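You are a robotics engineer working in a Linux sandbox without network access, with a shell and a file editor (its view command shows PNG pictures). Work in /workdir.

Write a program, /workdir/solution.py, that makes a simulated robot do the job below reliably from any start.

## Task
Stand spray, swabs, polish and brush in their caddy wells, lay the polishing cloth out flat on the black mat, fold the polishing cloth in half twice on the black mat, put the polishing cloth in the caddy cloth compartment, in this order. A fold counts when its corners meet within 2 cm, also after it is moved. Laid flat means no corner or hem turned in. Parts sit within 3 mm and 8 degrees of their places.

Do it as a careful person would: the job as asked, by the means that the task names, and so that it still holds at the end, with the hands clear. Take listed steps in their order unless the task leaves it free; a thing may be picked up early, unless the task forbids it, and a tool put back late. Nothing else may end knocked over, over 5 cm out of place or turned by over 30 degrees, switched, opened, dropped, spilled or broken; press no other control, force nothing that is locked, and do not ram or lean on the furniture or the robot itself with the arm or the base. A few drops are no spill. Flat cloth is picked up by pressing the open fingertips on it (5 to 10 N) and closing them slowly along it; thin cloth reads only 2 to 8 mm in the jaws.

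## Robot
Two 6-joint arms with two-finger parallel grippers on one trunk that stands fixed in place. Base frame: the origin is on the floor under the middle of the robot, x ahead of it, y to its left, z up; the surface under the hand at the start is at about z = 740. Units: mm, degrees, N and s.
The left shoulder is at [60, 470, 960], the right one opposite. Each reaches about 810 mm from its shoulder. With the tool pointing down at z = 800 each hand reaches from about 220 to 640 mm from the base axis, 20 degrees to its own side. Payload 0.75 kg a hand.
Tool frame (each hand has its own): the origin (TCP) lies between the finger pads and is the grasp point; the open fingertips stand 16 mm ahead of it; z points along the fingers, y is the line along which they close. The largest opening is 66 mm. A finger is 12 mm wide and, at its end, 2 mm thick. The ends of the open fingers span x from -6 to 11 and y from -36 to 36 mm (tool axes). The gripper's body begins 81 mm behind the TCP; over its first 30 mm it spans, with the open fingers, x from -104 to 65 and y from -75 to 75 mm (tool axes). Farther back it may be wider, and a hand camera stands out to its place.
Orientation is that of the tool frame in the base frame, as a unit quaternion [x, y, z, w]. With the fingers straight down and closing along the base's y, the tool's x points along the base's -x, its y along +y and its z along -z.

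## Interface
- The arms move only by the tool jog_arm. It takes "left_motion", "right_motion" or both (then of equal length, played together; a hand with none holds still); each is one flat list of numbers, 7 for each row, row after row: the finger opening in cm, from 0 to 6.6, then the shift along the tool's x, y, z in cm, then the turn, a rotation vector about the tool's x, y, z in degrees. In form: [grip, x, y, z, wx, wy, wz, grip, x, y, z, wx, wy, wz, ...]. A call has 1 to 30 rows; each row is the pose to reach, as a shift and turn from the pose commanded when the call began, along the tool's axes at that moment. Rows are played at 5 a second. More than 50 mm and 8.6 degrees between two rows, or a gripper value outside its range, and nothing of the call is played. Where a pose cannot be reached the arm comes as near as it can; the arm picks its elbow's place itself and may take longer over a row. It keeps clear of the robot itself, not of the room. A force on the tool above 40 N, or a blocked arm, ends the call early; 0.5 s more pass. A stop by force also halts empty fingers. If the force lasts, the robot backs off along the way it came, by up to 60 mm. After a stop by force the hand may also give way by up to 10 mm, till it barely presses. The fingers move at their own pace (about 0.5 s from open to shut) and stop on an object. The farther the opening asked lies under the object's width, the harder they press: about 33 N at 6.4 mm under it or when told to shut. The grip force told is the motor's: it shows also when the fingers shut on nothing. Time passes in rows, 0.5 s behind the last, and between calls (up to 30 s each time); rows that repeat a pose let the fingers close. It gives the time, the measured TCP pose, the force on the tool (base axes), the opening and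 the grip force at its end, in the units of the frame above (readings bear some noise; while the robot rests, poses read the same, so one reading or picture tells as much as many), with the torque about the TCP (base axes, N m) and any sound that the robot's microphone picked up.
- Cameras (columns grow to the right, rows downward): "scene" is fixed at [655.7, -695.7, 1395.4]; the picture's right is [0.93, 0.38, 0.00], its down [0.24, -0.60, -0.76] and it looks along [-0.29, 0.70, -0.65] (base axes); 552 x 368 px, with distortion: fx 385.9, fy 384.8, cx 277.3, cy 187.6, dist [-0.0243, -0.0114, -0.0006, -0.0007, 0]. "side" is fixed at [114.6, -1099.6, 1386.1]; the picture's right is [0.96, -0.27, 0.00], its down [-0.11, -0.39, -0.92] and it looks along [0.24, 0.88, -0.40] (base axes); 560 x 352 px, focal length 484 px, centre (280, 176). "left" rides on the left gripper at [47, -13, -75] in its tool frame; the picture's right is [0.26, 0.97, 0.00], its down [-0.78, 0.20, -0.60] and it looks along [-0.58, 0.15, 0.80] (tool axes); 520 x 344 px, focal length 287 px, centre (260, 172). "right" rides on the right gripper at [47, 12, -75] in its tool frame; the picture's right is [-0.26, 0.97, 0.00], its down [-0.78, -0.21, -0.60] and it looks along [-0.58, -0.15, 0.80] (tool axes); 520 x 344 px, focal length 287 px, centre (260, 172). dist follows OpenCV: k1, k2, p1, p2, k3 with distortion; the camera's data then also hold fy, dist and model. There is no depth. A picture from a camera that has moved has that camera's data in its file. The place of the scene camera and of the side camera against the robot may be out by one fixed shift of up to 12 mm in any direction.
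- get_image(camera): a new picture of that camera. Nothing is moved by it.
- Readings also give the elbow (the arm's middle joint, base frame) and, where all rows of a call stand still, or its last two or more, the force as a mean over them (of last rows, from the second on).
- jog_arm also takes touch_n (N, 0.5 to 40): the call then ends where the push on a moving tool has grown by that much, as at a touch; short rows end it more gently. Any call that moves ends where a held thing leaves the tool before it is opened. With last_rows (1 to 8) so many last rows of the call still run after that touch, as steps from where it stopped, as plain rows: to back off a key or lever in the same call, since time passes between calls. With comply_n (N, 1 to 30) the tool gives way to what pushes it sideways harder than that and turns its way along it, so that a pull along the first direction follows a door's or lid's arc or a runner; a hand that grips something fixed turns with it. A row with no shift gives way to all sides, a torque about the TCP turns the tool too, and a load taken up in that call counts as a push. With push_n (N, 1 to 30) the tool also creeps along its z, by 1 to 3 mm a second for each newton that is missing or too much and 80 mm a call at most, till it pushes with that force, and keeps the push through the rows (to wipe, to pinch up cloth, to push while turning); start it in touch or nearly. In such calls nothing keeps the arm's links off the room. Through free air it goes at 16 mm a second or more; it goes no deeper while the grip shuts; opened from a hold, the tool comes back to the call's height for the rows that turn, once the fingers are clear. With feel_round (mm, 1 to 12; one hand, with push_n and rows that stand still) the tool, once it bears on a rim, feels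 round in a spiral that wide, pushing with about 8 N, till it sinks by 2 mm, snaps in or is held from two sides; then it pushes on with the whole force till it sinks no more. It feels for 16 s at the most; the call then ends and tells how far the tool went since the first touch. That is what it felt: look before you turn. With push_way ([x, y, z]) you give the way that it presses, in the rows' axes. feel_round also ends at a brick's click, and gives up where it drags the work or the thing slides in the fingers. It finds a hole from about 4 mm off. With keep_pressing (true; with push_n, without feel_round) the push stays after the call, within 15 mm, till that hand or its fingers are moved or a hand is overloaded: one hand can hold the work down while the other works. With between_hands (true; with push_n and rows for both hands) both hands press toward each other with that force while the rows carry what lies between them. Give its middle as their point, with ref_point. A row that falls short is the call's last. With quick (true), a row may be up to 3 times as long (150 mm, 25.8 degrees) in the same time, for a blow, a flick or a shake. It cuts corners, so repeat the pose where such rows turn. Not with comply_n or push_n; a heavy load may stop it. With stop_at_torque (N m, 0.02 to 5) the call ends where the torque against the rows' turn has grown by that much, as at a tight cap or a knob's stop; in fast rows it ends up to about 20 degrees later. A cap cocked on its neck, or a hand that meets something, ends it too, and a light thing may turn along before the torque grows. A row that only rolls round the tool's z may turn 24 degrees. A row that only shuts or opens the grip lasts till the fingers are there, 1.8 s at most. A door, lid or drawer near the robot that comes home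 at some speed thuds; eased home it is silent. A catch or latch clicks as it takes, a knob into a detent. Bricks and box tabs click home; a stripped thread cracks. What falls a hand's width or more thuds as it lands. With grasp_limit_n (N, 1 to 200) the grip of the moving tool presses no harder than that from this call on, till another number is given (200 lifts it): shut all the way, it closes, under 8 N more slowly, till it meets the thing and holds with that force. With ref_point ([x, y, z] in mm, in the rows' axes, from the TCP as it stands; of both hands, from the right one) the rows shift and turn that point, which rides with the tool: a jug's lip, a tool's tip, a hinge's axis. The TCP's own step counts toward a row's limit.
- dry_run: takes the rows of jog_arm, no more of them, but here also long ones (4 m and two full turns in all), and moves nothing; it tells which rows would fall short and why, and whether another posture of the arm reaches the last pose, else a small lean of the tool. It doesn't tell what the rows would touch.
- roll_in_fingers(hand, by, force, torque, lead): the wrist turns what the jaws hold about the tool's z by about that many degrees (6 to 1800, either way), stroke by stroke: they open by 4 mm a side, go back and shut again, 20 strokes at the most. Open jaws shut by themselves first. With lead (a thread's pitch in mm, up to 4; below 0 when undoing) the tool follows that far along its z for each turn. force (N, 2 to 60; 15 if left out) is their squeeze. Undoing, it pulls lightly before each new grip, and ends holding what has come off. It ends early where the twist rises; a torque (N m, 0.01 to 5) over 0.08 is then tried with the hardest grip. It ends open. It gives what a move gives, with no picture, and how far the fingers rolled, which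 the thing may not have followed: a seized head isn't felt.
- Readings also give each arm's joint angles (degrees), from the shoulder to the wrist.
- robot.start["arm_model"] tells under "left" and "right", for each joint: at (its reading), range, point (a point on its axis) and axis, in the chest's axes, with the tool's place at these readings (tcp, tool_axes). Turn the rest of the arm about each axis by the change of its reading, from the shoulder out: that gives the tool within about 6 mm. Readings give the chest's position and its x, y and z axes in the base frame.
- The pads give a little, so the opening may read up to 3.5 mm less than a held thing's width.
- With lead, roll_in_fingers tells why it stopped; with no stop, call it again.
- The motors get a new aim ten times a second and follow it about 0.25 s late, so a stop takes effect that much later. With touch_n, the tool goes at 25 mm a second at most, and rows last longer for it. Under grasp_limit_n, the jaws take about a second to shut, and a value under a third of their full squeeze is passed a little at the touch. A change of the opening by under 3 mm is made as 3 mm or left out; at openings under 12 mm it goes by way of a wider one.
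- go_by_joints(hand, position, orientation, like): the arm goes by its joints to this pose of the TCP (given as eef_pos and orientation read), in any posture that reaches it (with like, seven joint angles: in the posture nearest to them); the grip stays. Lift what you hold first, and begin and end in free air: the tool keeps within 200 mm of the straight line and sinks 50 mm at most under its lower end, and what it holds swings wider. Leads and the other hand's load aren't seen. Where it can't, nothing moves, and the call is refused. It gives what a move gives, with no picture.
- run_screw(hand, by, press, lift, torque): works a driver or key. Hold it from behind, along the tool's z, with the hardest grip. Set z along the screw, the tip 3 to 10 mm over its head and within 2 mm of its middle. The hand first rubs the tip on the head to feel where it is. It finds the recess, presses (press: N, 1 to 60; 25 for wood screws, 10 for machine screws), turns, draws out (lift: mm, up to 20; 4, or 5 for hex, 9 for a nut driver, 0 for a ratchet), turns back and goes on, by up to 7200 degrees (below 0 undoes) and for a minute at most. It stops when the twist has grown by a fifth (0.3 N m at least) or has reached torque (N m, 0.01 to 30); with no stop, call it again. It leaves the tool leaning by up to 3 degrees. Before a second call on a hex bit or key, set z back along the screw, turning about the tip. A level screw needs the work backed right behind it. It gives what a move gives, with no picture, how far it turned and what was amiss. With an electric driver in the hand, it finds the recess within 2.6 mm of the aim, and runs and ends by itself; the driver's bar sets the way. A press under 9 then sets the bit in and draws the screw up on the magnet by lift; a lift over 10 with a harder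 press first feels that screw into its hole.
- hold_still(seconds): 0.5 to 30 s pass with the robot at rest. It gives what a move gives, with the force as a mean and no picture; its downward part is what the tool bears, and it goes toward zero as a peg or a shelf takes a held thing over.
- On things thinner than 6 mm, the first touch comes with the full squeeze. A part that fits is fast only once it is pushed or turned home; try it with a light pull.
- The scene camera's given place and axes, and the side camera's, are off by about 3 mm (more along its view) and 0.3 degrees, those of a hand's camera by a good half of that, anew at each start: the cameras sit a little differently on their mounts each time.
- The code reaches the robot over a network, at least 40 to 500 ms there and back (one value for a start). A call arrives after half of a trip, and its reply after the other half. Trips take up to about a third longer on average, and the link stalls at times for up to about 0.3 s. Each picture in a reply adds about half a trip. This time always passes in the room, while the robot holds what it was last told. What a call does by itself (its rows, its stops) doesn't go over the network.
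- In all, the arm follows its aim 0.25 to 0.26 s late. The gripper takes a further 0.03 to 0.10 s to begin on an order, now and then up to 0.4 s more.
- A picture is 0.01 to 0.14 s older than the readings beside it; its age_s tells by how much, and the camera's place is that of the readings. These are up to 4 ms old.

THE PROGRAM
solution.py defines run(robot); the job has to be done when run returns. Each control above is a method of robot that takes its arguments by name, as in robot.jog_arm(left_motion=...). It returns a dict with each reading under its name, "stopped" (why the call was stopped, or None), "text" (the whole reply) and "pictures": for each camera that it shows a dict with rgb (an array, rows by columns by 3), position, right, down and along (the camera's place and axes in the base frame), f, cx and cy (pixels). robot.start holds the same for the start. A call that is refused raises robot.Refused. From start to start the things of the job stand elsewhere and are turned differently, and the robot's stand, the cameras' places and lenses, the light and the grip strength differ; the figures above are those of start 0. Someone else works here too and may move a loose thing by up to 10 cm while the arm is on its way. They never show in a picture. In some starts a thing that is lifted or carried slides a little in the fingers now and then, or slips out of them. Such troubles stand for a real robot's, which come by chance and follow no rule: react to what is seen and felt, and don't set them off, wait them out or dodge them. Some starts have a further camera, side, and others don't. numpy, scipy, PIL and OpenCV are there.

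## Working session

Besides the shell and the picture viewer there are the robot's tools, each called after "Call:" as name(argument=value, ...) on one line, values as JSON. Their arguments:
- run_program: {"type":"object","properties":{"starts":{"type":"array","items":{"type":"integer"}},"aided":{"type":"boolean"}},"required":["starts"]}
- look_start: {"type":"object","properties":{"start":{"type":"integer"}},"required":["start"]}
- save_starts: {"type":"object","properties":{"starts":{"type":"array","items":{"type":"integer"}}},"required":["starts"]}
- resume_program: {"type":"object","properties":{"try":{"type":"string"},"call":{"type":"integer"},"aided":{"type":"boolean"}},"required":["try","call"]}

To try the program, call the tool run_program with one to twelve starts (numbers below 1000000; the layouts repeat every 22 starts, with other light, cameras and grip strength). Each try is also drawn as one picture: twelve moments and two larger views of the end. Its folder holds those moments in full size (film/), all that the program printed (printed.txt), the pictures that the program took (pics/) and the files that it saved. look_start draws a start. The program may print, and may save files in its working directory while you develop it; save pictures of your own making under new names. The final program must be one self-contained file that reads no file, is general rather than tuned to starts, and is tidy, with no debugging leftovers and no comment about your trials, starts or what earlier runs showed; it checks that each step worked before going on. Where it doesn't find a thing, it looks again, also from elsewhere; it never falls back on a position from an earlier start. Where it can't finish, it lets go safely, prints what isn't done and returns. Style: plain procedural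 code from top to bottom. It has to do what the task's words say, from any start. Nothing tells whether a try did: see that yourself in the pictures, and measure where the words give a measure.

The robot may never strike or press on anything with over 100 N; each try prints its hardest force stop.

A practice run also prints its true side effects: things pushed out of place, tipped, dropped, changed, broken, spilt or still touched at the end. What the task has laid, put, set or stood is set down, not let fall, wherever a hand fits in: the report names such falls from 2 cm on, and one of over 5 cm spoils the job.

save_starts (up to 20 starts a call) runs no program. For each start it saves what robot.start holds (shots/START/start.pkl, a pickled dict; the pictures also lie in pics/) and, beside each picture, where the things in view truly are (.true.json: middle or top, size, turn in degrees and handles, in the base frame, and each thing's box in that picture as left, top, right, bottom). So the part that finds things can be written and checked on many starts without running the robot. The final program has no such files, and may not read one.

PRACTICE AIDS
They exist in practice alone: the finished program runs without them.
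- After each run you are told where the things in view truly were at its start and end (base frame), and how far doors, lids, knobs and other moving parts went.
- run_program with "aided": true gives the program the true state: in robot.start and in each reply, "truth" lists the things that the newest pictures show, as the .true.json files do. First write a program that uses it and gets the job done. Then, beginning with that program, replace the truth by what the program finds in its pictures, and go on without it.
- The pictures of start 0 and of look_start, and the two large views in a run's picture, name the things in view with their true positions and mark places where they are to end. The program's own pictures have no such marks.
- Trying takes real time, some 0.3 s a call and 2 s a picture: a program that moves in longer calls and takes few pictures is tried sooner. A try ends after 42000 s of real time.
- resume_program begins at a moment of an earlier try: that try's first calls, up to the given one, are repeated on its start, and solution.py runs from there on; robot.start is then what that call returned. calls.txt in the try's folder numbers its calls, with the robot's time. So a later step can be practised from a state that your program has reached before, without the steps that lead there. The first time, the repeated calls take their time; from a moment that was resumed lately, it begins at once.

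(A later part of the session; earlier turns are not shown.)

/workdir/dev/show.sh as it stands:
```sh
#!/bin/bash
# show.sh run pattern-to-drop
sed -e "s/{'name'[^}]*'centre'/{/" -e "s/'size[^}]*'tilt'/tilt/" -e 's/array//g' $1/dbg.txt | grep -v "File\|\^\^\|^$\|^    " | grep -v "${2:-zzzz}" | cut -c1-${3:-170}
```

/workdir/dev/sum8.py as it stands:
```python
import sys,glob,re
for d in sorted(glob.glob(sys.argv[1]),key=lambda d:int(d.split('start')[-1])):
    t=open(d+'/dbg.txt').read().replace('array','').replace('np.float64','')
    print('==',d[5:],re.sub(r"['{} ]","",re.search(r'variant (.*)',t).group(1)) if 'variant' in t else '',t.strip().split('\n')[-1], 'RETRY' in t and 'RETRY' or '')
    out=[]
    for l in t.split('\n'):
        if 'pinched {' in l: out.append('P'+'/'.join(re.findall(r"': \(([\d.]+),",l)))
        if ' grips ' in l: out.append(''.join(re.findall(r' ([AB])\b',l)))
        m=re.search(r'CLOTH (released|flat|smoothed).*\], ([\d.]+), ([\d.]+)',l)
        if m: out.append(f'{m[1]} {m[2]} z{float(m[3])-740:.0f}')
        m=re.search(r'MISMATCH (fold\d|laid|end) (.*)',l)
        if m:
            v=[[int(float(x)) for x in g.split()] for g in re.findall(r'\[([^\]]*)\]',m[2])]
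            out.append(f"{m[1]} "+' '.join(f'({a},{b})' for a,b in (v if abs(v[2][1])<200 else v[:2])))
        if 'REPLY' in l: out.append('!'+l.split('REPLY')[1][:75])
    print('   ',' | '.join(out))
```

Call:
run_program(starts=[0,1,2,3,5,9,11,12,16,17,19,20], aided=true)

```text
start 0: the program ran to its end; ended at 717 s after 444 calls; force stops 0; side effects: none; picture: runs/015_start0/film.png
truly, at the start (base frame, mm): spray bottle middle [293.0, 143.0, 791.0], turned 93.0 degrees; swab tube middle [340.0, 249.0, 781.0], turned -36.0 degrees; polish bottle middle [308.0, 427.0, 777.0], turned 44.0 degrees; lens brush middle [363.0, 410.0, 780.0], turned -122.0 degrees; polishing cloth middle [544.0, -66.0, 756.0], its own corners [[564.0, 45.0, 741.0], [556.0, -48.0, 741.0], [621.0, -171.0, 745.0], [433.0, -35.0, 741.0]], 31% lying open; black mat top [479.0, -76.0, 740.0], turned -93.0 degrees; caddy cloth compartment top [495.0, 229.0, 744.0], turned -93.0 degrees; disc care caddy middle [497.0, 269.0, 753.0], turned -93.0 degrees
truly, at the end (base frame, mm): spray bottle middle [576.0, 364.0, 795.0], turned 144.0 degrees; swab tube middle [526.0, 367.0, 785.0], turned 0.0 degrees; polish bottle middle [478.0, 370.0, 781.0], turned 51.0 degrees; lens brush middle [434.0, 372.0, 784.0], turned -114.0 degrees; polishing cloth middle [495.0, 236.0, 760.0], its own corners [[557.0, 313.0, 746.0], [561.0, 192.0, 745.0], [564.0, 209.0, 755.0], [586.0, 279.0, 759.0]], 24% lying open; black mat top [479.0, -76.0, 740.0], turned -93.0 degrees; caddy cloth compartment top [495.0, 229.0, 744.0], turned -93.0 degrees; disc care caddy middle [497.0, 269.0, 753.0], turned -93.0 degrees

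start 1: the program ran to its end; ended at 144 s after 84 calls; force stops 0; side effects: care spray is still touched; picture: runs/015_start1/film.png
truly, at the start (base frame, mm): spray bottle middle [348.0, 228.0, 791.0], turned -140.0 degrees; swab tube middle [366.0, 93.0, 781.0], turned 29.0 degrees; polish bottle middle [323.0, 313.0, 777.0], turned 102.0 degrees; lens brush middle [309.0, 402.0, 780.0], turned -59.0 degrees; polishing cloth middle [595.0, -124.0, 753.0], its own corners [[610.0, -9.0, 741.0], [605.0, -108.0, 741.0], [635.0, -265.0, 741.0], [472.0, -119.0, 741.0]], 35% lying open; black mat top [494.0, -73.0, 740.0], turned -94.0 degrees; caddy cloth compartment top [515.0, 232.0, 744.0], turned -94.0 degrees; disc care caddy middle [517.0, 271.0, 753.0], turned -94.0 degrees
truly, at the end (base frame, mm): spray bottle middle [579.0, 355.0, 824.0], turned -106.0 degrees; swab tube middle [366.0, 93.0, 781.0], turned 29.0 degrees; polish bottle middle [323.0, 313.0, 777.0], turned 102.0 degrees; lens brush middle [309.0, 402.0, 780.0], turned -59.0 degrees; polishing cloth middle [595.0, -124.0, 753.0], its own corners [[610.0, -9.0, 741.0], [605.0, -108.0, 741.0], [635.0, -265.0, 741.0], [472.0, -119.0, 741.0]], 35% lying open; black mat top [494.0, -73.0, 740.0], turned -94.0 degrees; caddy cloth compartment top [515.0, 232.0, 744.0], turned -94.0 degrees; disc care caddy middle [517.0, 271.0, 753.0], turned -94.0 degrees
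tle
    raise Unfinished(name)
<run_path>.Unfinished: spray

start 2: the program ran to its end; ended at 659 s after 455 calls; force stops 0; side effects: none; picture: runs/015_start2/film.png
truly, at the start (base frame, mm): spray bottle middle [320.0, 141.0, 791.0], turned 13.0 degrees; swab tube middle [345.0, 429.0, 781.0], turned -164.0 degrees; polish bottle middle [362.0, 231.0, 777.0], turned -114.0 degrees; lens brush middle [348.0, 370.0, 780.0], turned -121.0 degrees; polishing cloth middle [557.0, -151.0, 754.0], its own corners [[552.0, -34.0, 741.0], [571.0, -123.0, 742.0], [655.0, -274.0, 741.0], [438.0, -162.0, 741.0]], 34% lying open; black mat top [496.0, -123.0, 740.0], turned -96.0 degrees; caddy cloth compartment top [527.0, 181.0, 744.0], turned -96.0 degrees; disc care caddy middle [531.0, 220.0, 753.0], turned -96.0 degrees
truly, at the end (base frame, mm): spray bottle middle [614.0, 311.0, 795.0], turned 59.0 degrees; swab tube middle [565.0, 317.0, 785.0], turned -109.0 degrees; polish bottle middle [518.0, 322.0, 781.0], turned -82.0 degrees; lens brush middle [473.0, 326.0, 784.0], turned -107.0 degrees; polishing cloth middle [369.0, -119.0, 744.0], its own corners [[453.0, 14.0, 742.0], [445.0, -241.0, 741.0], [409.0, -275.0, 741.0], [461.0, -1.0, 741.0]], 47% lying open; black mat top [496.0, -123.0, 740.0], turned -96.0 degrees; caddy cloth compartment top [527.0, 180.0, 744.0], turned -96.0 degrees; disc care caddy middle [531.0, 220.0, 753.0], turned -96.0 degrees

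start 3: the program ran to its end; ended at 670 s after 452 calls; force stops 0; side effects: none; picture: runs/015_start3/film.png
truly, at the start (base frame, mm): spray bottle middle [476.0, 131.0, 791.0], turned -110.0 degrees; swab tube middle [308.0, 480.0, 781.0], turned 131.0 degrees; polish bottle middle [293.0, 324.0, 777.0], turned -52.0 degrees; lens brush middle [290.0, 372.0, 780.0], turned -68.0 degrees; polishing cloth middle [533.0, -57.0, 752.0], its own corners [[483.0, 46.0, 741.0], [538.0, -20.0, 741.0], [672.0, -137.0, 741.0], [425.0, -104.0, 743.0]], 38% lying open; black mat top [498.0, -31.0, 740.0], turned -85.0 degrees; caddy cloth compartment top [474.0, 273.0, 744.0], turned -85.0 degrees; disc care caddy middle [471.0, 312.0, 753.0], turned -85.0 degrees
truly, at the end (base frame, mm): spray bottle middle [537.0, 418.0, 795.0], turned -71.0 degrees; swab tube middle [488.0, 414.0, 785.0], turned 131.0 degrees; polish bottle middle [439.0, 410.0, 781.0], turned 38.0 degrees; lens brush middle [395.0, 407.0, 784.0], turned -41.0 degrees; polishing cloth middle [476.0, 278.0, 762.0], its own corners [[553.0, 303.0, 753.0], [512.0, 345.0, 745.0], [572.0, 320.0, 768.0], [542.0, 309.0, 751.0]], 20% lying open; black mat top [498.0, -31.0, 740.0], turned -85.0 degrees; caddy cloth compartment top [474.0, 273.0, 744.0], turned -86.0 degrees; disc care caddy middle [471.0, 312.0, 753.0], turned -86.0 degrees

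start 5: the program ran to its end; ended at 602 s after 443 calls; force stops 0; side effects: none; picture: runs/015_start5/film.png
truly, at the start (base frame, mm): spray bottle middle [334.0, 16.0, 791.0], turned 15.0 degrees; swab tube middle [288.0, 275.0, 781.0], turned -70.0 degrees; polish bottle middle [366.0, 105.0, 777.0], turned 125.0 degrees; lens brush middle [316.0, 476.0, 780.0], turned -75.0 degrees; polishing cloth middle [453.0, -148.0, 754.0], its own corners [[407.0, -35.0, 741.0], [458.0, -112.0, 741.0], [595.0, -231.0, 741.0], [347.0, -209.0, 741.0]], 36% lying open; black mat top [413.0, -41.0, 740.0], turned -92.0 degrees; caddy cloth compartment top [422.0, 264.0, 744.0], turned -92.0 degrees; disc care caddy middle [424.0, 304.0, 753.0], turned -92.0 degrees
truly, at the end (base frame, mm): spray bottle middle [500.0, 401.0, 795.0], turned 73.0 degrees; swab tube middle [450.0, 403.0, 785.0], turned -36.0 degrees; polish bottle middle [403.0, 403.0, 781.0], turned 173.0 degrees; lens brush middle [358.0, 405.0, 784.0], turned -78.0 degrees; polishing cloth middle [407.0, 255.0, 760.0], its own corners [[458.0, 255.0, 745.0], [486.0, 329.0, 745.0], [471.0, 284.0, 745.0], [448.0, 251.0, 747.0]], 24% lying open; black mat top [413.0, -41.0, 740.0], turned -92.0 degrees; caddy cloth compartment top [422.0, 264.0, 744.0], turned -92.0 degrees; disc care caddy middle [423.0, 303.0, 753.0], turned -92.0 degrees

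start 9: the program ran to its end; ended at 764 s after 450 calls; force stops 0; side effects: none; picture: runs/015_start9/film.png
truly, at the start (base frame, mm): spray bottle middle [327.0, 120.0, 791.0], turned 142.0 degrees; swab tube middle [288.0, 260.0, 781.0], turned 54.0 degrees; polish bottle middle [360.0, 430.0, 777.0], turned 46.0 degrees; lens brush middle [336.0, 306.0, 780.0], turned -128.0 degrees; polishing cloth middle [576.0, -143.0, 752.0], its own corners [[578.0, -27.0, 741.0], [567.0, -126.0, 741.0], [633.0, -312.0, 741.0], [455.0, -129.0, 741.0]], 40% lying open; black mat top [474.0, -100.0, 740.0], turned -93.0 degrees; caddy cloth compartment top [488.0, 205.0, 744.0], turned -93.0 degrees; disc care caddy middle [490.0, 244.0, 753.0], turned -93.0 degrees
truly, at the end (base frame, mm): spray bottle middle [567.0, 341.0, 795.0], turned -161.0 degrees; swab tube middle [518.0, 343.0, 785.0], turned 51.0 degrees; polish bottle middle [470.0, 345.0, 781.0], turned 51.0 degrees; lens brush middle [425.0, 348.0, 784.0], turned -101.0 degrees; polishing cloth middle [467.0, 208.0, 757.0], its own corners [[514.0, 260.0, 748.0], [550.0, 227.0, 749.0], [552.0, 279.0, 745.0], [542.0, 263.0, 745.0]], 25% lying open; black mat top [474.0, -100.0, 740.0], turned -93.0 degrees; caddy cloth compartment top [487.0, 204.0, 744.0], turned -93.0 degrees; disc care caddy middle [489.0, 244.0, 753.0], turned -93.0 degrees

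start 11: the program ran to its end; ended at 621 s after 455 calls; force stops 0; side effects: none; picture: runs/015_start11/film.png
truly, at the start (base frame, mm): spray bottle middle [332.0, 174.0, 791.0], turned 32.0 degrees; swab tube middle [333.0, 430.0, 781.0], turned -113.0 degrees; polish bottle middle [333.0, 301.0, 777.0], turned -166.0 degrees; lens brush middle [298.0, 376.0, 780.0], turned -84.0 degrees; polishing cloth middle [520.0, -192.0, 753.0], its own corners [[526.0, -79.0, 741.0], [533.0, -176.0, 741.0], [573.0, -352.0, 741.0], [392.0, -190.0, 741.0]], 37% lying open; black mat top [471.0, -85.0, 740.0], turned -93.0 degrees; caddy cloth compartment top [489.0, 220.0, 744.0], turned -93.0 degrees; disc care caddy middle [492.0, 260.0, 753.0], turned -93.0 degrees
truly, at the end (base frame, mm): spray bottle middle [572.0, 354.0, 795.0], turned 76.0 degrees; swab tube middle [522.0, 358.0, 785.0], turned -146.0 degrees; polish bottle middle [474.0, 361.0, 781.0], turned -135.0 degrees; lens brush middle [429.0, 363.0, 784.0], turned -63.0 degrees; polishing cloth middle [479.0, 223.0, 762.0], its own corners [[578.0, 221.0, 745.0], [535.0, 159.0, 753.0], [544.0, 167.0, 752.0], [564.0, 233.0, 745.0]], 22% lying open; black mat top [471.0, -85.0, 740.0], turned -93.0 degrees; caddy cloth compartment top [490.0, 220.0, 744.0], turned -93.0 degrees; disc care caddy middle [492.0, 260.0, 753.0], turned -93.0 degrees

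start 12: the program ran to its end; ended at 744 s after 425 calls; force stops 0; side effects: none; picture: runs/015_start12/film.png
truly, at the start (base frame, mm): spray bottle middle [338.0, 296.0, 791.0], turned -32.0 degrees; swab tube middle [366.0, -94.0, 781.0], turned -118.0 degrees; polish bottle middle [346.0, 166.0, 777.0], turned 159.0 degrees; lens brush middle [361.0, 237.0, 780.0], turned -106.0 degrees; polishing cloth middle [467.0, -124.0, 755.0], its own corners [[441.0, -15.0, 741.0], [472.0, -101.0, 741.0], [580.0, -206.0, 741.0], [351.0, -170.0, 741.0]], 32% lying open; black mat top [471.0, -124.0, 740.0], turned -97.0 degrees; caddy cloth compartment top [508.0, 179.0, 744.0], turned -97.0 degrees; disc care caddy middle [513.0, 219.0, 753.0], turned -97.0 degrees
truly, at the end (base frame, mm): spray bottle middle [600.0, 308.0, 795.0], turned 3.0 degrees; swab tube middle [549.0, 314.0, 785.0], turned -64.0 degrees; polish bottle middle [502.0, 321.0, 781.0], turned -154.0 degrees; lens brush middle [457.0, 326.0, 784.0], turned -77.0 degrees; polishing cloth middle [358.0, -117.0, 743.0], its own corners [[427.0, 25.0, 745.0], [402.0, -252.0, 754.0], [399.0, -278.0, 741.0], [441.0, 12.0, 753.0]], 49% lying open; black mat top [471.0, -124.0, 740.0], turned -97.0 degrees; caddy cloth compartment top [508.0, 179.0, 744.0], turned -97.0 degrees; disc care caddy middle [513.0, 218.0, 753.0], turned -97.0 degrees
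     ^^^^^^^^^^^^^^^^^^^^^^^^^
<run_path>.Unfinished: reach

start 16: the program ran to its end; ended at 690 s after 442 calls; force stops 0; side effects: none; picture: runs/015_start16/film.png
truly, at the start (base frame, mm): spray bottle middle [330.0, 233.0, 791.0], turned 69.0 degrees; swab tube middle [329.0, 68.0, 781.0], turned -58.0 degrees; polish bottle middle [317.0, 324.0, 777.0], turned 139.0 degrees; lens brush middle [268.0, 302.0, 780.0], turned -93.0 degrees; polishing cloth middle [500.0, -26.0, 756.0], its own corners [[456.0, 73.0, 741.0], [500.0, -6.0, 741.0], [612.0, -134.0, 741.0], [393.0, -34.0, 741.0]], 33% lying open; black mat top [504.0, -48.0, 740.0], turned -87.0 degrees; caddy cloth compartment top [487.0, 257.0, 744.0], turned -87.0 degrees; disc care caddy middle [485.0, 297.0, 753.0], turned -87.0 degrees
truly, at the end (base frame, mm): spray bottle middle [554.0, 400.0, 795.0], turned 114.0 degrees; swab tube middle [504.0, 397.0, 785.0], turned 1.0 degrees; polish bottle middle [456.0, 395.0, 781.0], turned 127.0 degrees; lens brush middle [411.0, 393.0, 784.0], turned -51.0 degrees; polishing cloth middle [491.0, 263.0, 761.0], its own corners [[560.0, 315.0, 765.0], [584.0, 213.0, 745.0], [550.0, 190.0, 749.0], [529.0, 286.0, 745.0]], 26% lying open; black mat top [504.0, -48.0, 740.0], turned -87.0 degrees; caddy cloth compartment top [487.0, 257.0, 744.0], turned -87.0 degrees; disc care caddy middle [485.0, 296.0, 753.0], turned -87.0 degrees

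start 17: the program ran to its end; ended at 645 s after 441 calls; force stops 0; side effects: none; picture: runs/015_start17/film.png
truly, at the start (base frame, mm): spray bottle middle [335.0, 394.0, 791.0], turned -92.0 degrees; swab tube middle [291.0, 144.0, 781.0], turned 20.0 degrees; polish bottle middle [377.0, 21.0, 777.0], turned -98.0 degrees; lens brush middle [301.0, 232.0, 780.0], turned -96.0 degrees; polishing cloth middle [498.0, -131.0, 754.0], its own corners [[500.0, -20.0, 741.0], [517.0, -117.0, 741.0], [577.0, -278.0, 741.0], [370.0, -124.0, 741.0]], 38% lying open; black mat top [475.0, -112.0, 740.0], turned -93.0 degrees; caddy cloth compartment top [493.0, 193.0, 744.0], turned -93.0 degrees; disc care caddy middle [496.0, 232.0, 753.0], turned -93.0 degrees
truly, at the end (base frame, mm): spray bottle middle [575.0, 327.0, 795.0], turned -80.0 degrees; swab tube middle [525.0, 331.0, 785.0], turned 71.0 degrees; polish bottle middle [477.0, 334.0, 781.0], turned -48.0 degrees; lens brush middle [433.0, 336.0, 784.0], turned -56.0 degrees; polishing cloth middle [500.0, 203.0, 758.0], its own corners [[527.0, 217.0, 745.0], [602.0, 187.0, 765.0], [596.0, 233.0, 776.0], [575.0, 225.0, 745.0]], 26% lying open; black mat top [475.0, -112.0, 740.0], turned -93.0 degrees; caddy cloth compartment top [493.0, 193.0, 744.0], turned -93.0 degrees; disc care caddy middle [495.0, 232.0, 753.0], turned -93.0 degrees

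start 19: the program ran to its end; ended at 374 s after 295 calls; force stops 0; side effects: none; picture: runs/015_start19/film.png
truly, at the start (base frame, mm): spray bottle middle [314.0, 316.0, 791.0], turned 150.0 degrees; swab tube middle [447.0, 64.0, 781.0], turned 145.0 degrees; polish bottle middle [337.0, 265.0, 777.0], turned 172.0 degrees; lens brush middle [419.0, 439.0, 780.0], turned -75.0 degrees; polishing cloth middle [475.0, -132.0, 755.0], its own corners [[468.0, -16.0, 741.0], [494.0, -99.0, 741.0], [571.0, -256.0, 741.0], [387.0, -138.0, 741.0]], 35% lying open; black mat top [463.0, -87.0, 740.0], turned -95.0 degrees; caddy cloth compartment top [491.0, 217.0, 744.0], turned -95.0 degrees; disc care caddy middle [494.0, 257.0, 753.0], turned -95.0 degrees
truly, at the end (base frame, mm): spray bottle middle [578.0, 350.0, 795.0], turned -161.0 degrees; swab tube middle [529.0, 353.0, 785.0], turned -174.0 degrees; polish bottle middle [481.0, 358.0, 781.0], turned -156.0 degrees; lens brush middle [435.0, 362.0, 784.0], turned -76.0 degrees; polishing cloth middle [384.0, -36.0, 746.0], its own corners [[523.0, 59.0, 741.0], [530.0, -116.0, 741.0], [280.0, -202.0, 741.0], [355.0, 55.0, 741.0]], 71% lying open; black mat top [463.0, -87.0, 740.0], turned -95.0 degrees; caddy cloth compartment top [491.0, 217.0, 744.0], turned -95.0 degrees; disc care caddy middle [495.0, 256.0, 753.0], turned -95.0 degrees

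start 20: the program ran to its end; ended at 279 s after 261 calls; force stops 0; side effects: care cloth is still touched; picture: runs/015_start20/film.png
truly, at the start (base frame, mm): spray bottle middle [323.0, 125.0, 791.0], turned -116.0 degrees; swab tube middle [433.0, 429.0, 781.0], turned 98.0 degrees; polish bottle middle [324.0, 452.0, 777.0], turned -38.0 degrees; lens brush middle [312.0, 247.0, 780.0], turned -62.0 degrees; polishing cloth middle [507.0, -162.0, 754.0], its own corners [[504.0, -54.0, 741.0], [521.0, -135.0, 741.0], [581.0, -305.0, 741.0], [434.0, -156.0, 741.0]], 34% lying open; black mat top [488.0, -94.0, 740.0], turned -92.0 degrees; caddy cloth compartment top [501.0, 211.0, 744.0], turned -92.0 degrees; disc care caddy middle [502.0, 250.0, 753.0], turned -92.0 degrees
truly, at the end (base frame, mm): spray bottle middle [582.0, 347.0, 795.0], turned -64.0 degrees; swab tube middle [532.0, 349.0, 785.0], turned 102.0 degrees; polish bottle middle [484.0, 352.0, 781.0], turned -36.0 degrees; lens brush middle [438.0, 353.0, 784.0], turned -19.0 degrees; polishing cloth middle [420.0, -66.0, 756.0], its own corners [[489.0, -33.0, 741.0], [514.0, -124.0, 741.0], [366.0, -216.0, 741.0], [348.0, 23.0, 741.0]], 46% lying open; black mat top [488.0, -94.0, 740.0], turned -92.0 degrees; caddy cloth compartment top [501.0, 211.0, 744.0], turned -92.0 degrees; disc care caddy middle [503.0, 250.0, 753.0], turned -92.0 degrees
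     ^^^^^^^^^^^^^^^^^^^^^^^^^
<run_path>.Unfinished: pinch
```

```bash
cd /workdir && sed -i "s/(fold\\\\d|laid|end)/(fold\\\\d|end)/; s/if 'REPLY' in l:/if 'REPLY' in l and 'sank and' not in l and 'first touch' not in l:/; s/\[:75\]/[:60]/" dev/sum8.py && python3 dev/sum8.py 'runs/015*'
```

```text
== 015_start0 pull:5,tip:10,dragf:3,in1:20,open1:30,taut:-6,at2:35,open2:52,force2:5,carry:(12,44,0,4) real 1687 
    P2.3 | BB | P2.5/2.1 | released 0.91 z21 | smoothed 0.95 z16 | P1.9/1.9 | fold1 (-9,17) (7,24) | P19.7 | fold2 (-10,16) (9,24) | P2.5 | end (-29,34) (-3,-17) (-4,121) (22,70)
== 015_start1 pull:20,tip:10,dragf:3,in1:20,open1:40,taut:-6,at2:55,open2:52,force2:5,carry:(12,44,0,0) real 266 
    
== 015_start2 pull:5,tip:10,dragf:6,in1:20,open1:30,taut:4,at2:75,open2:52,force2:5,carry:(22,64,0,4) real 1684 
    P2.6 | BB | P2.6/2.6 | released 0.98 z9 | smoothed 0.99 z8 | P2.2/1.9 | fold1 (-11,26) (37,26) | P19.6 | fold2 (-10,16) (36,26) | ! None ['left hand out of reach, approached as far as the arm | ! None ['left hand out of reach, approached as far as the arm | P20.0 | end (-8,15) (36,34)
== 015_start3 pull:20,tip:10,dragf:6,in1:36,open1:40,taut:4,at2:35,open2:64,force2:5,carry:(10,50,1,5) real 1803 
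    P2.5 | BB | P2.5/2.5 | released 0.9 z19 | smoothed 0.94 z19 | ! stopped in row 18 (right hand): the held thing left the too | P1.8/2.0 | fold1 (-22,30) (31,46) | ! stopped in row 23 (right hand): the held thing left the too | P3.0 | fold2 (1,-7) (-65,-8) (24,-34) (-42,-35) | P4.0 | end (11,-6) (-60,25) (41,-42) (-30,-11)
== 015_start5 pull:5,tip:10,dragf:3,in1:36,open1:30,taut:-6,at2:55,open2:64,force2:5,carry:(12,44,0,4) real 1670 
    P2.8 | BB | P2.5/2.1 | released 0.89 z18 | ! None ["right hand out of reach, approached as far as the ar | smoothed 0.97 z8 | P2.0/1.8 | fold1 (9,33) (39,27) | ! stopped in row 13 (right hand): the held thing left the too | P2.8 | fold2 (20,-15) (0,29) (-36,-61) (-56,-17) | P3.6 | end (10,4) (15,45) (-28,-74) (-23,-33)
== 015_start9 pull:20,tip:10,dragf:3,in1:36,open1:40,taut:-6,at2:75,open2:64,force2:5,carry:(12,44,0,0) real 1914 
    P2.3 | BB | ! stopped in row 17 (left hand): the held thing left the tool | P2.0/2.3 | released 0.87 z26 | ! None ["right hand out of reach, approached as far as the ar | smoothed 0.88 z20 | P2.3/2.3 | fold1 (-4,-23) (-71,-13) | P3.1 | fold2 (-28,12) (3,-50) (-43,41) (-12,-21) | P3.5 | end (-28,-3) (-2,-52) (-36,33) (-10,-16)
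== 015_start11 pull:5,tip:15,dragf:6,in1:20,open1:30,taut:4,at2:35,open2:52,force2:5,carry:(22,64,0,4) real 1750 
    P2.5 | BB | P2.8/2.0 | released 0.87 z24 | smoothed 0.94 z16 | P2.0/2.0 | fold1 (7,0) (-6,5) | P19.5 | fold2 (5,0) (-4,5) | P3.0 | end (14,-12) (-9,-8) (43,62) (20,66)
== 015_start12 pull:20,tip:15,dragf:6,in1:20,open1:40,taut:4,at2:55,open2:52,force2:5,carry:(10,50,1,5) real 1838 
    P2.3 | BB | P2.0/2.5 | released 0.9 z22 | smoothed 0.94 z17 | P2.0/1.8 | fold1 (-12,19) (3,26) | P20.0 | fold2 (-14,13) (3,26)
== 015_start16 pull:5,tip:15,dragf:3,in1:20,open1:30,taut:-6,at2:75,open2:52,force2:5,carry:(12,44,0,4) real 1928 
    P2.4 | BB | P2.2/2.3 | released 0.93 z14 | smoothed 0.98 z6 | P2.1/2.2 | fold1 (5,18) (21,22) | P20.4 | fold2 (6,13) (26,19) | P2.8 | end (31,29) (34,23) (-24,102) (-21,96)
== 015_start17 pull:20,tip:15,dragf:3,in1:36,open1:40,taut:-6,at2:35,open2:64,force2:5,carry:(12,44,0,0) real 1794 
    P2.0 | BB | P2.5/2.6 | released 0.84 z15 | smoothed 0.88 z17 | P2.1/2.0 | fold1 (18,-38) (-55,11) | ! stopped in row 23 (right hand): the held thing left the too | P3.2 | fold2 (-32,-2) (33,-16) (-86,-36) (-21,-50) | P2.9 | end (-48,-8) (6,-46) (-75,30) (-21,-8)
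== 015_start19 pull:5,tip:15,dragf:6,in1:36,open1:30,taut:4,at2:55,open2:64,force2:5,carry:(22,64,0,4) real 946 
    P2.5 | BB | P2.5/2.4 | released 0.71 z35
== 015_start20 pull:20,tip:15,dragf:6,in1:36,open1:40,taut:4,at2:75,open2:64,force2:5,carry:(10,50,1,5) real 664 
    P2.2 | BB | ! stopped in row 16 (left hand): the held thing left the tool | P2.9/0.0
```

```bash
cd /workdir && for s in 2 16 5 11 0 12; do echo "== $s"; dev/show.sh runs/015_start$s 'MISM' 150 | sed -n '/CLOTH smoothed/,/CLOTH pinched2/p' | grep -v "real\|cal \|CLOTH  \|REPLY\|CHECKPOINT fold1" | cut -d']' -f2- | cut -c1-110| tr -s ' '; done; grep CHECKP runs/015_start2/dbg.txt; dev/show.sh runs/015_start1 'zz' 200 | tail -22 | cut -c1-200
```

```text
== 2
 CLOTH smoothed ([[609, 24, 742], [557, -261, 742], [273, -228, 741], [315, 66, 741]], 0.99, 748.0)
 CHECKPOINT flat
 shut left 2.20 None
 shut right 5.20 None
 shut right 2.20 None
 pinched {'left': (2.2, ([-4.9, 1.4, 17.9])), 'right': (1.9, ([-3.6, 2.6, 22.7]))}
 CLOTH pinched1 ([[576, 40, 741], [537, -251, 742], [296, -232, 741], [329, 64, 741]], 0.83, 778.0)
 CLOTH hang ([[537, 32, 787], [525, -254, 773], [509, -282, 796], [536, 14, 776]], 0.1, 922.0)
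 span 252.90 257.31
 CLOTH fold1 ([[457, 34, 741], [443, -259, 741], [406, -285, 741], [468, 8, 741]], 0.5, 762.0)
 shut right 9.20 None
 shut right 8.10 None
 shut right 8.90 None
 pinched {'right': (19.6, ([-2.6, -1.4, 23.3]))}
 CLOTH pinched2 ([[457, 19, 742], [448, -243, 741], [412, -269, 741], [467, 3, 741]], 0.46, 767.0)
== 16
 CLOTH smoothed ([[569, 133, 741], [583, -157, 741], [298, -190, 741], [275, 107, 743]], 0.98, 746.0)
 CHECKPOINT flat
 shut left 2.10 None
 shut right 2.30 None
 pinched {'left': (2.1, ([-3.7, 2.2, 20.4])), 'right': (2.2, ([-4.6, -0. , 20.6]))}
 CLOTH pinched1 ([[551, 128, 741], [553, -166, 741], [317, -190, 741], [291, 107, 743]], 0.85, 777.0)
 CLOTH hang ([[518, 99, 778], [555, -180, 775], [529, -208, 800], [521, 88, 776]], 0.14, 924.0)
 span 246.38 248.12
 CLOTH fold1 ([[461, 100, 741], [471, -195, 741], [450, -217, 741], [456, 82, 741]], 0.53, 761.0)
 shut right 8.10 None
 shut right 8.60 None
 shut right 8.40 None
 pinched {'right': (20.4, ([ 3.2, 3.8, 27.4]))}
 CLOTH pinched2 ([[463, 97, 741], [472, -187, 741], [446, -206, 741], [455, 86, 741]], 0.49, 764.0)
== 5
 CLOTH smoothed ([[521, 127, 741], [504, -163, 742], [221, -160, 741], [234, 121, 741]], 0.97, 748.0)
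 CHECKPOINT flat
 shut left 2.00 None
 shut right 1.90 None
 pinched {'left': (2.0, ([-2.8, 2.4, 21. ])), 'right': (1.8, ([-3.1, -2.5, 21.3]))}
 CLOTH pinched1 ([[503, 129, 741], [489, -161, 742], [236, -161, 741], [248, 125, 749]], 0.87, 778.0)
 CLOTH hang ([[466, 87, 770], [484, -169, 764], [454, -197, 795], [469, 83, 775]], 0.11, 920.0)
 span 203.19 208.05
 CLOTH fold1 ([[405, 118, 741], [412, -171, 741], [373, -198, 741], [396, 85, 747]], 0.53, 758.0)
 shut right 8.60 None
 shut right 6.00 stopped in row 13 (right hand): the held thing left the tool; the commanded pose is now the m
 shut right 2.80 None
 pinched {'right': (2.8, ([-0.8, 0.3, 24.7]))}
 CLOTH pinched2 ([[384, 104, 741], [397, -161, 741], [358, -183, 741], [379, 71, 747]], 0.45, 794.0)
== 11
 CLOTH smoothed ([[557, 47, 741], [497, -232, 743], [234, -191, 741], [270, 100, 743]], 0.94, 756.0)
 CHECKPOINT flat
 shut left 2.00 None
 shut right 2.00 None
 pinched {'left': (2.0, ([-4.2, 1. , 19.9])), 'right': (2.0, ([-2.9, -2.6, 23.5]))}
 CLOTH pinched1 ([[538, 54, 741], [482, -230, 743], [256, -199, 741], [279, 94, 744]], 0.85, 776.0)
 CLOTH hang ([[513, 58, 779], [515, -226, 786], [494, -232, 775], [513, 59, 782]], 0.1, 925.0)
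 span 251.30 253.01
 CLOTH fold1 ([[446, 53, 741], [396, -235, 746], [402, -240, 751], [439, 53, 741]], 0.49, 764.0)
 shut right 6.80 None
 shut right 9.00 None
 shut right 8.50 None
 pinched {'right': (19.5, ([-4.7, -3.3, 21.9]))}
 CLOTH pinched2 ([[431, 52, 741], [392, -235, 747], [396, -240, 750], [426, 52, 741]], 0.48, 758.0)
== 0
 CLOTH smoothed ([[542, 120, 741], [549, -168, 742], [262, -191, 741], [269, 106, 741]], 0.95, 756.0)
 CHECKPOINT flat
 shut left 1.90 None
 shut right 2.10 None
 pinched {'left': (1.9, ([-1.5, 2.4, 21.3])), 'right': (1.9, ([-1.2, -0.6, 23.3]))}
 CLOTH pinched1 ([[520, 120, 741], [528, -169, 742], [276, -191, 741], [272, 107, 741]], 0.86, 780.0)
 CLOTH hang ([[522, 66, 793], [524, -207, 777], [516, -233, 778], [528, 60, 778]], 0.13, 926.0)
 span 245.19 246.60
 CLOTH fold1 ([[438, 80, 741], [435, -210, 744], [428, -234, 741], [447, 63, 753]], 0.51, 755.0)
 shut right 6.90 None
 shut right 8.60 None
 shut right 6.70 None
 pinched {'right': (19.7, ([-0.8, -4.1, 21.7]))}
 CLOTH pinched2 ([[431, 78, 741], [429, -209, 744], [420, -233, 741], [441, 62, 753]], 0.49, 757.0)
== 12
 CLOTH smoothed ([[533, 72, 742], [507, -213, 751], [226, -213, 741], [258, 81, 741]], 0.94, 757.0)
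 CHECKPOINT flat
 shut left 3.00 None
 shut right 1.90 None
 pinched {'left': (2.0, ([-4. , 3.5, 19.2])), 'right': (1.8, ([ 2.1, -0.1, 24.4]))}
 CLOTH pinched1 ([[509, 75, 743], [485, -214, 751], [242, -217, 741], [257, 80, 741]], 0.85, 783.0)
 CLOTH hang ([[533, 20, 794], [505, -261, 782], [489, -287, 779], [532, 5, 772]], 0.1, 924.0)
 span 254.80 255.11
 CLOTH fold1 ([[440, 34, 743], [412, -254, 754], [409, -280, 741], [452, 15, 753]], 0.52, 754.0)
 shut right 7.40 None
 shut right 8.20 None
 shut right 8.00 None
 pinched {'right': (20.0, ([-5. , -3.3, 19.4]))}
 CLOTH pinched2 ([[427, 25, 745], [402, -252, 754], [399, -278, 741], [441, 12, 753]], 0.49, 762.0)
[200 t217] CHECKPOINT bottles
[339 t436] CHECKPOINT flat
[384 t522] CHECKPOINT fold1
[414 t584] CHECKPOINT fold2
[45 t56] grip spray 29.20 [ 0.6 -0.1 -0.7] 32.60
[50 t62] held spray [ 0.8  0.2 65.2] [ -1.5  -0.8 -57. ] 0.96 1 [0, 24, 14] off [ 4.4  0.1 30.8] {: [601.0, 365.0, 849.0], tilt: 1, 'foot_top_z': [798.0, 901.0]}
[55 t65] held spray [ 0.8  0.1 65.4] [ -1.5  -0.7 -57. ] 0.96 1 [0, 18, 9] off [-1.4 -1.2 12.7] {: [596.0, 364.0, 831.0], tilt: 0, 'foot_top_z': [780.0, 882.0]}
[60 t70] held spray [ 1.1  0.2 64.6] [ -1.5  -0.7 -57. ] 0.96 1 [0, 15, 4] off [-3.3  0.2  5.3] {: [594.0, 366.0, 824.0], tilt: 1, 'foot_top_z': [772.0, 875.0]}
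[62 t72] blocked [ 2.6  0.4 11.4] [-6.6, 0.3, 0.5]
[63 t72]    REPLY None ['the left tool went since the first touch: [-1.6, 0.3, -2.3]']
[63 t90] sunk [ 4.6  0.2 -3.5] [-1.9, 1.2, 8.3]
[65 t92] held spray [-9.4  1.4 62.4] [  6.9  -0.8 -56.6] 0.81 13 [0, 13, 11] off [ 0.5 -3.2  8.1] {: [587.0, 362.0, 826.0], tilt: 7, 'foot_top_z': [773.0, 878.0]}
[66 t92] held spray [-11.4   1.4  62.2] [  8.   -0.7 -56.4] 0.75 1 [0, 13, 12] off [ 2.3 -3.5  8.4] {: [587.0, 362.0, 826.0], tilt: 7, 'foot_top_z': [773.0, 878.0]}
[69 t96] held spray [-13.5   2.7  62.4] [  8.9  -1.6 -56.3] 0.83 1 [0, 9, 11] off [ 2.6 -1.3  3.9] {: [593.0, 362.0, 822.0], tilt: 3, 'foot_top_z': [771.0, 874.0]}
[75 t102] blocked [ 0.7 -0.7 -3. ] [8.5, -1.5, 10.9]
[76 t102]    REPLY None ['the left tool went since the first touch: [-2.0, -0.3, -1.8]']
[76 t119] sunk [-1.1 -0.8 -4.8] [-7.5, 4.3, 11.3]
[78 t120] held spray [-13.8   3.2  60. ] [  9.2  -1.8 -56.2] 0.83 1 [0, 8, 19] off [-9.2 -4.3  4.1] {: [582.0, 359.0, 823.0], tilt: 4, 'foot_top_z': [771.0, 876.0]}
[79 t120] held spray [-13.8   3.3  59.9] [  9.4  -1.9 -56.2] 0.83 1 [0, 8, 20] off [-9.2 -4.2  4.2] {: [582.0, 359.0, 823.0], tilt: 4, 'foot_top_z': [771.0, 876.0]}
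[81 t122] held spray [-14.1   3.4  58.8] [  9.6  -1.9 -56.2] 0.83 1 [0, 12, 15] off [ 1.  -9.3 12.2] {: [592.0, 355.0, 831.0], tilt: 4, 'foot_top_z': [778.0, 883.0]}
[82 t124] blocked [ 0.5 -2.6 11.1] [11.3, -3.3, -0.7]
[83 t124]    REPLY None ['the left tool went since the first touch: [-1.5, 0.4, -1.8]']
[83 t143] sunk [ 2.4 -2.2 -3.3] [15.4, 1.2, 9.8]
Traceback (most recent call last):
<run_path>.Unfinished: spray
real 266
```

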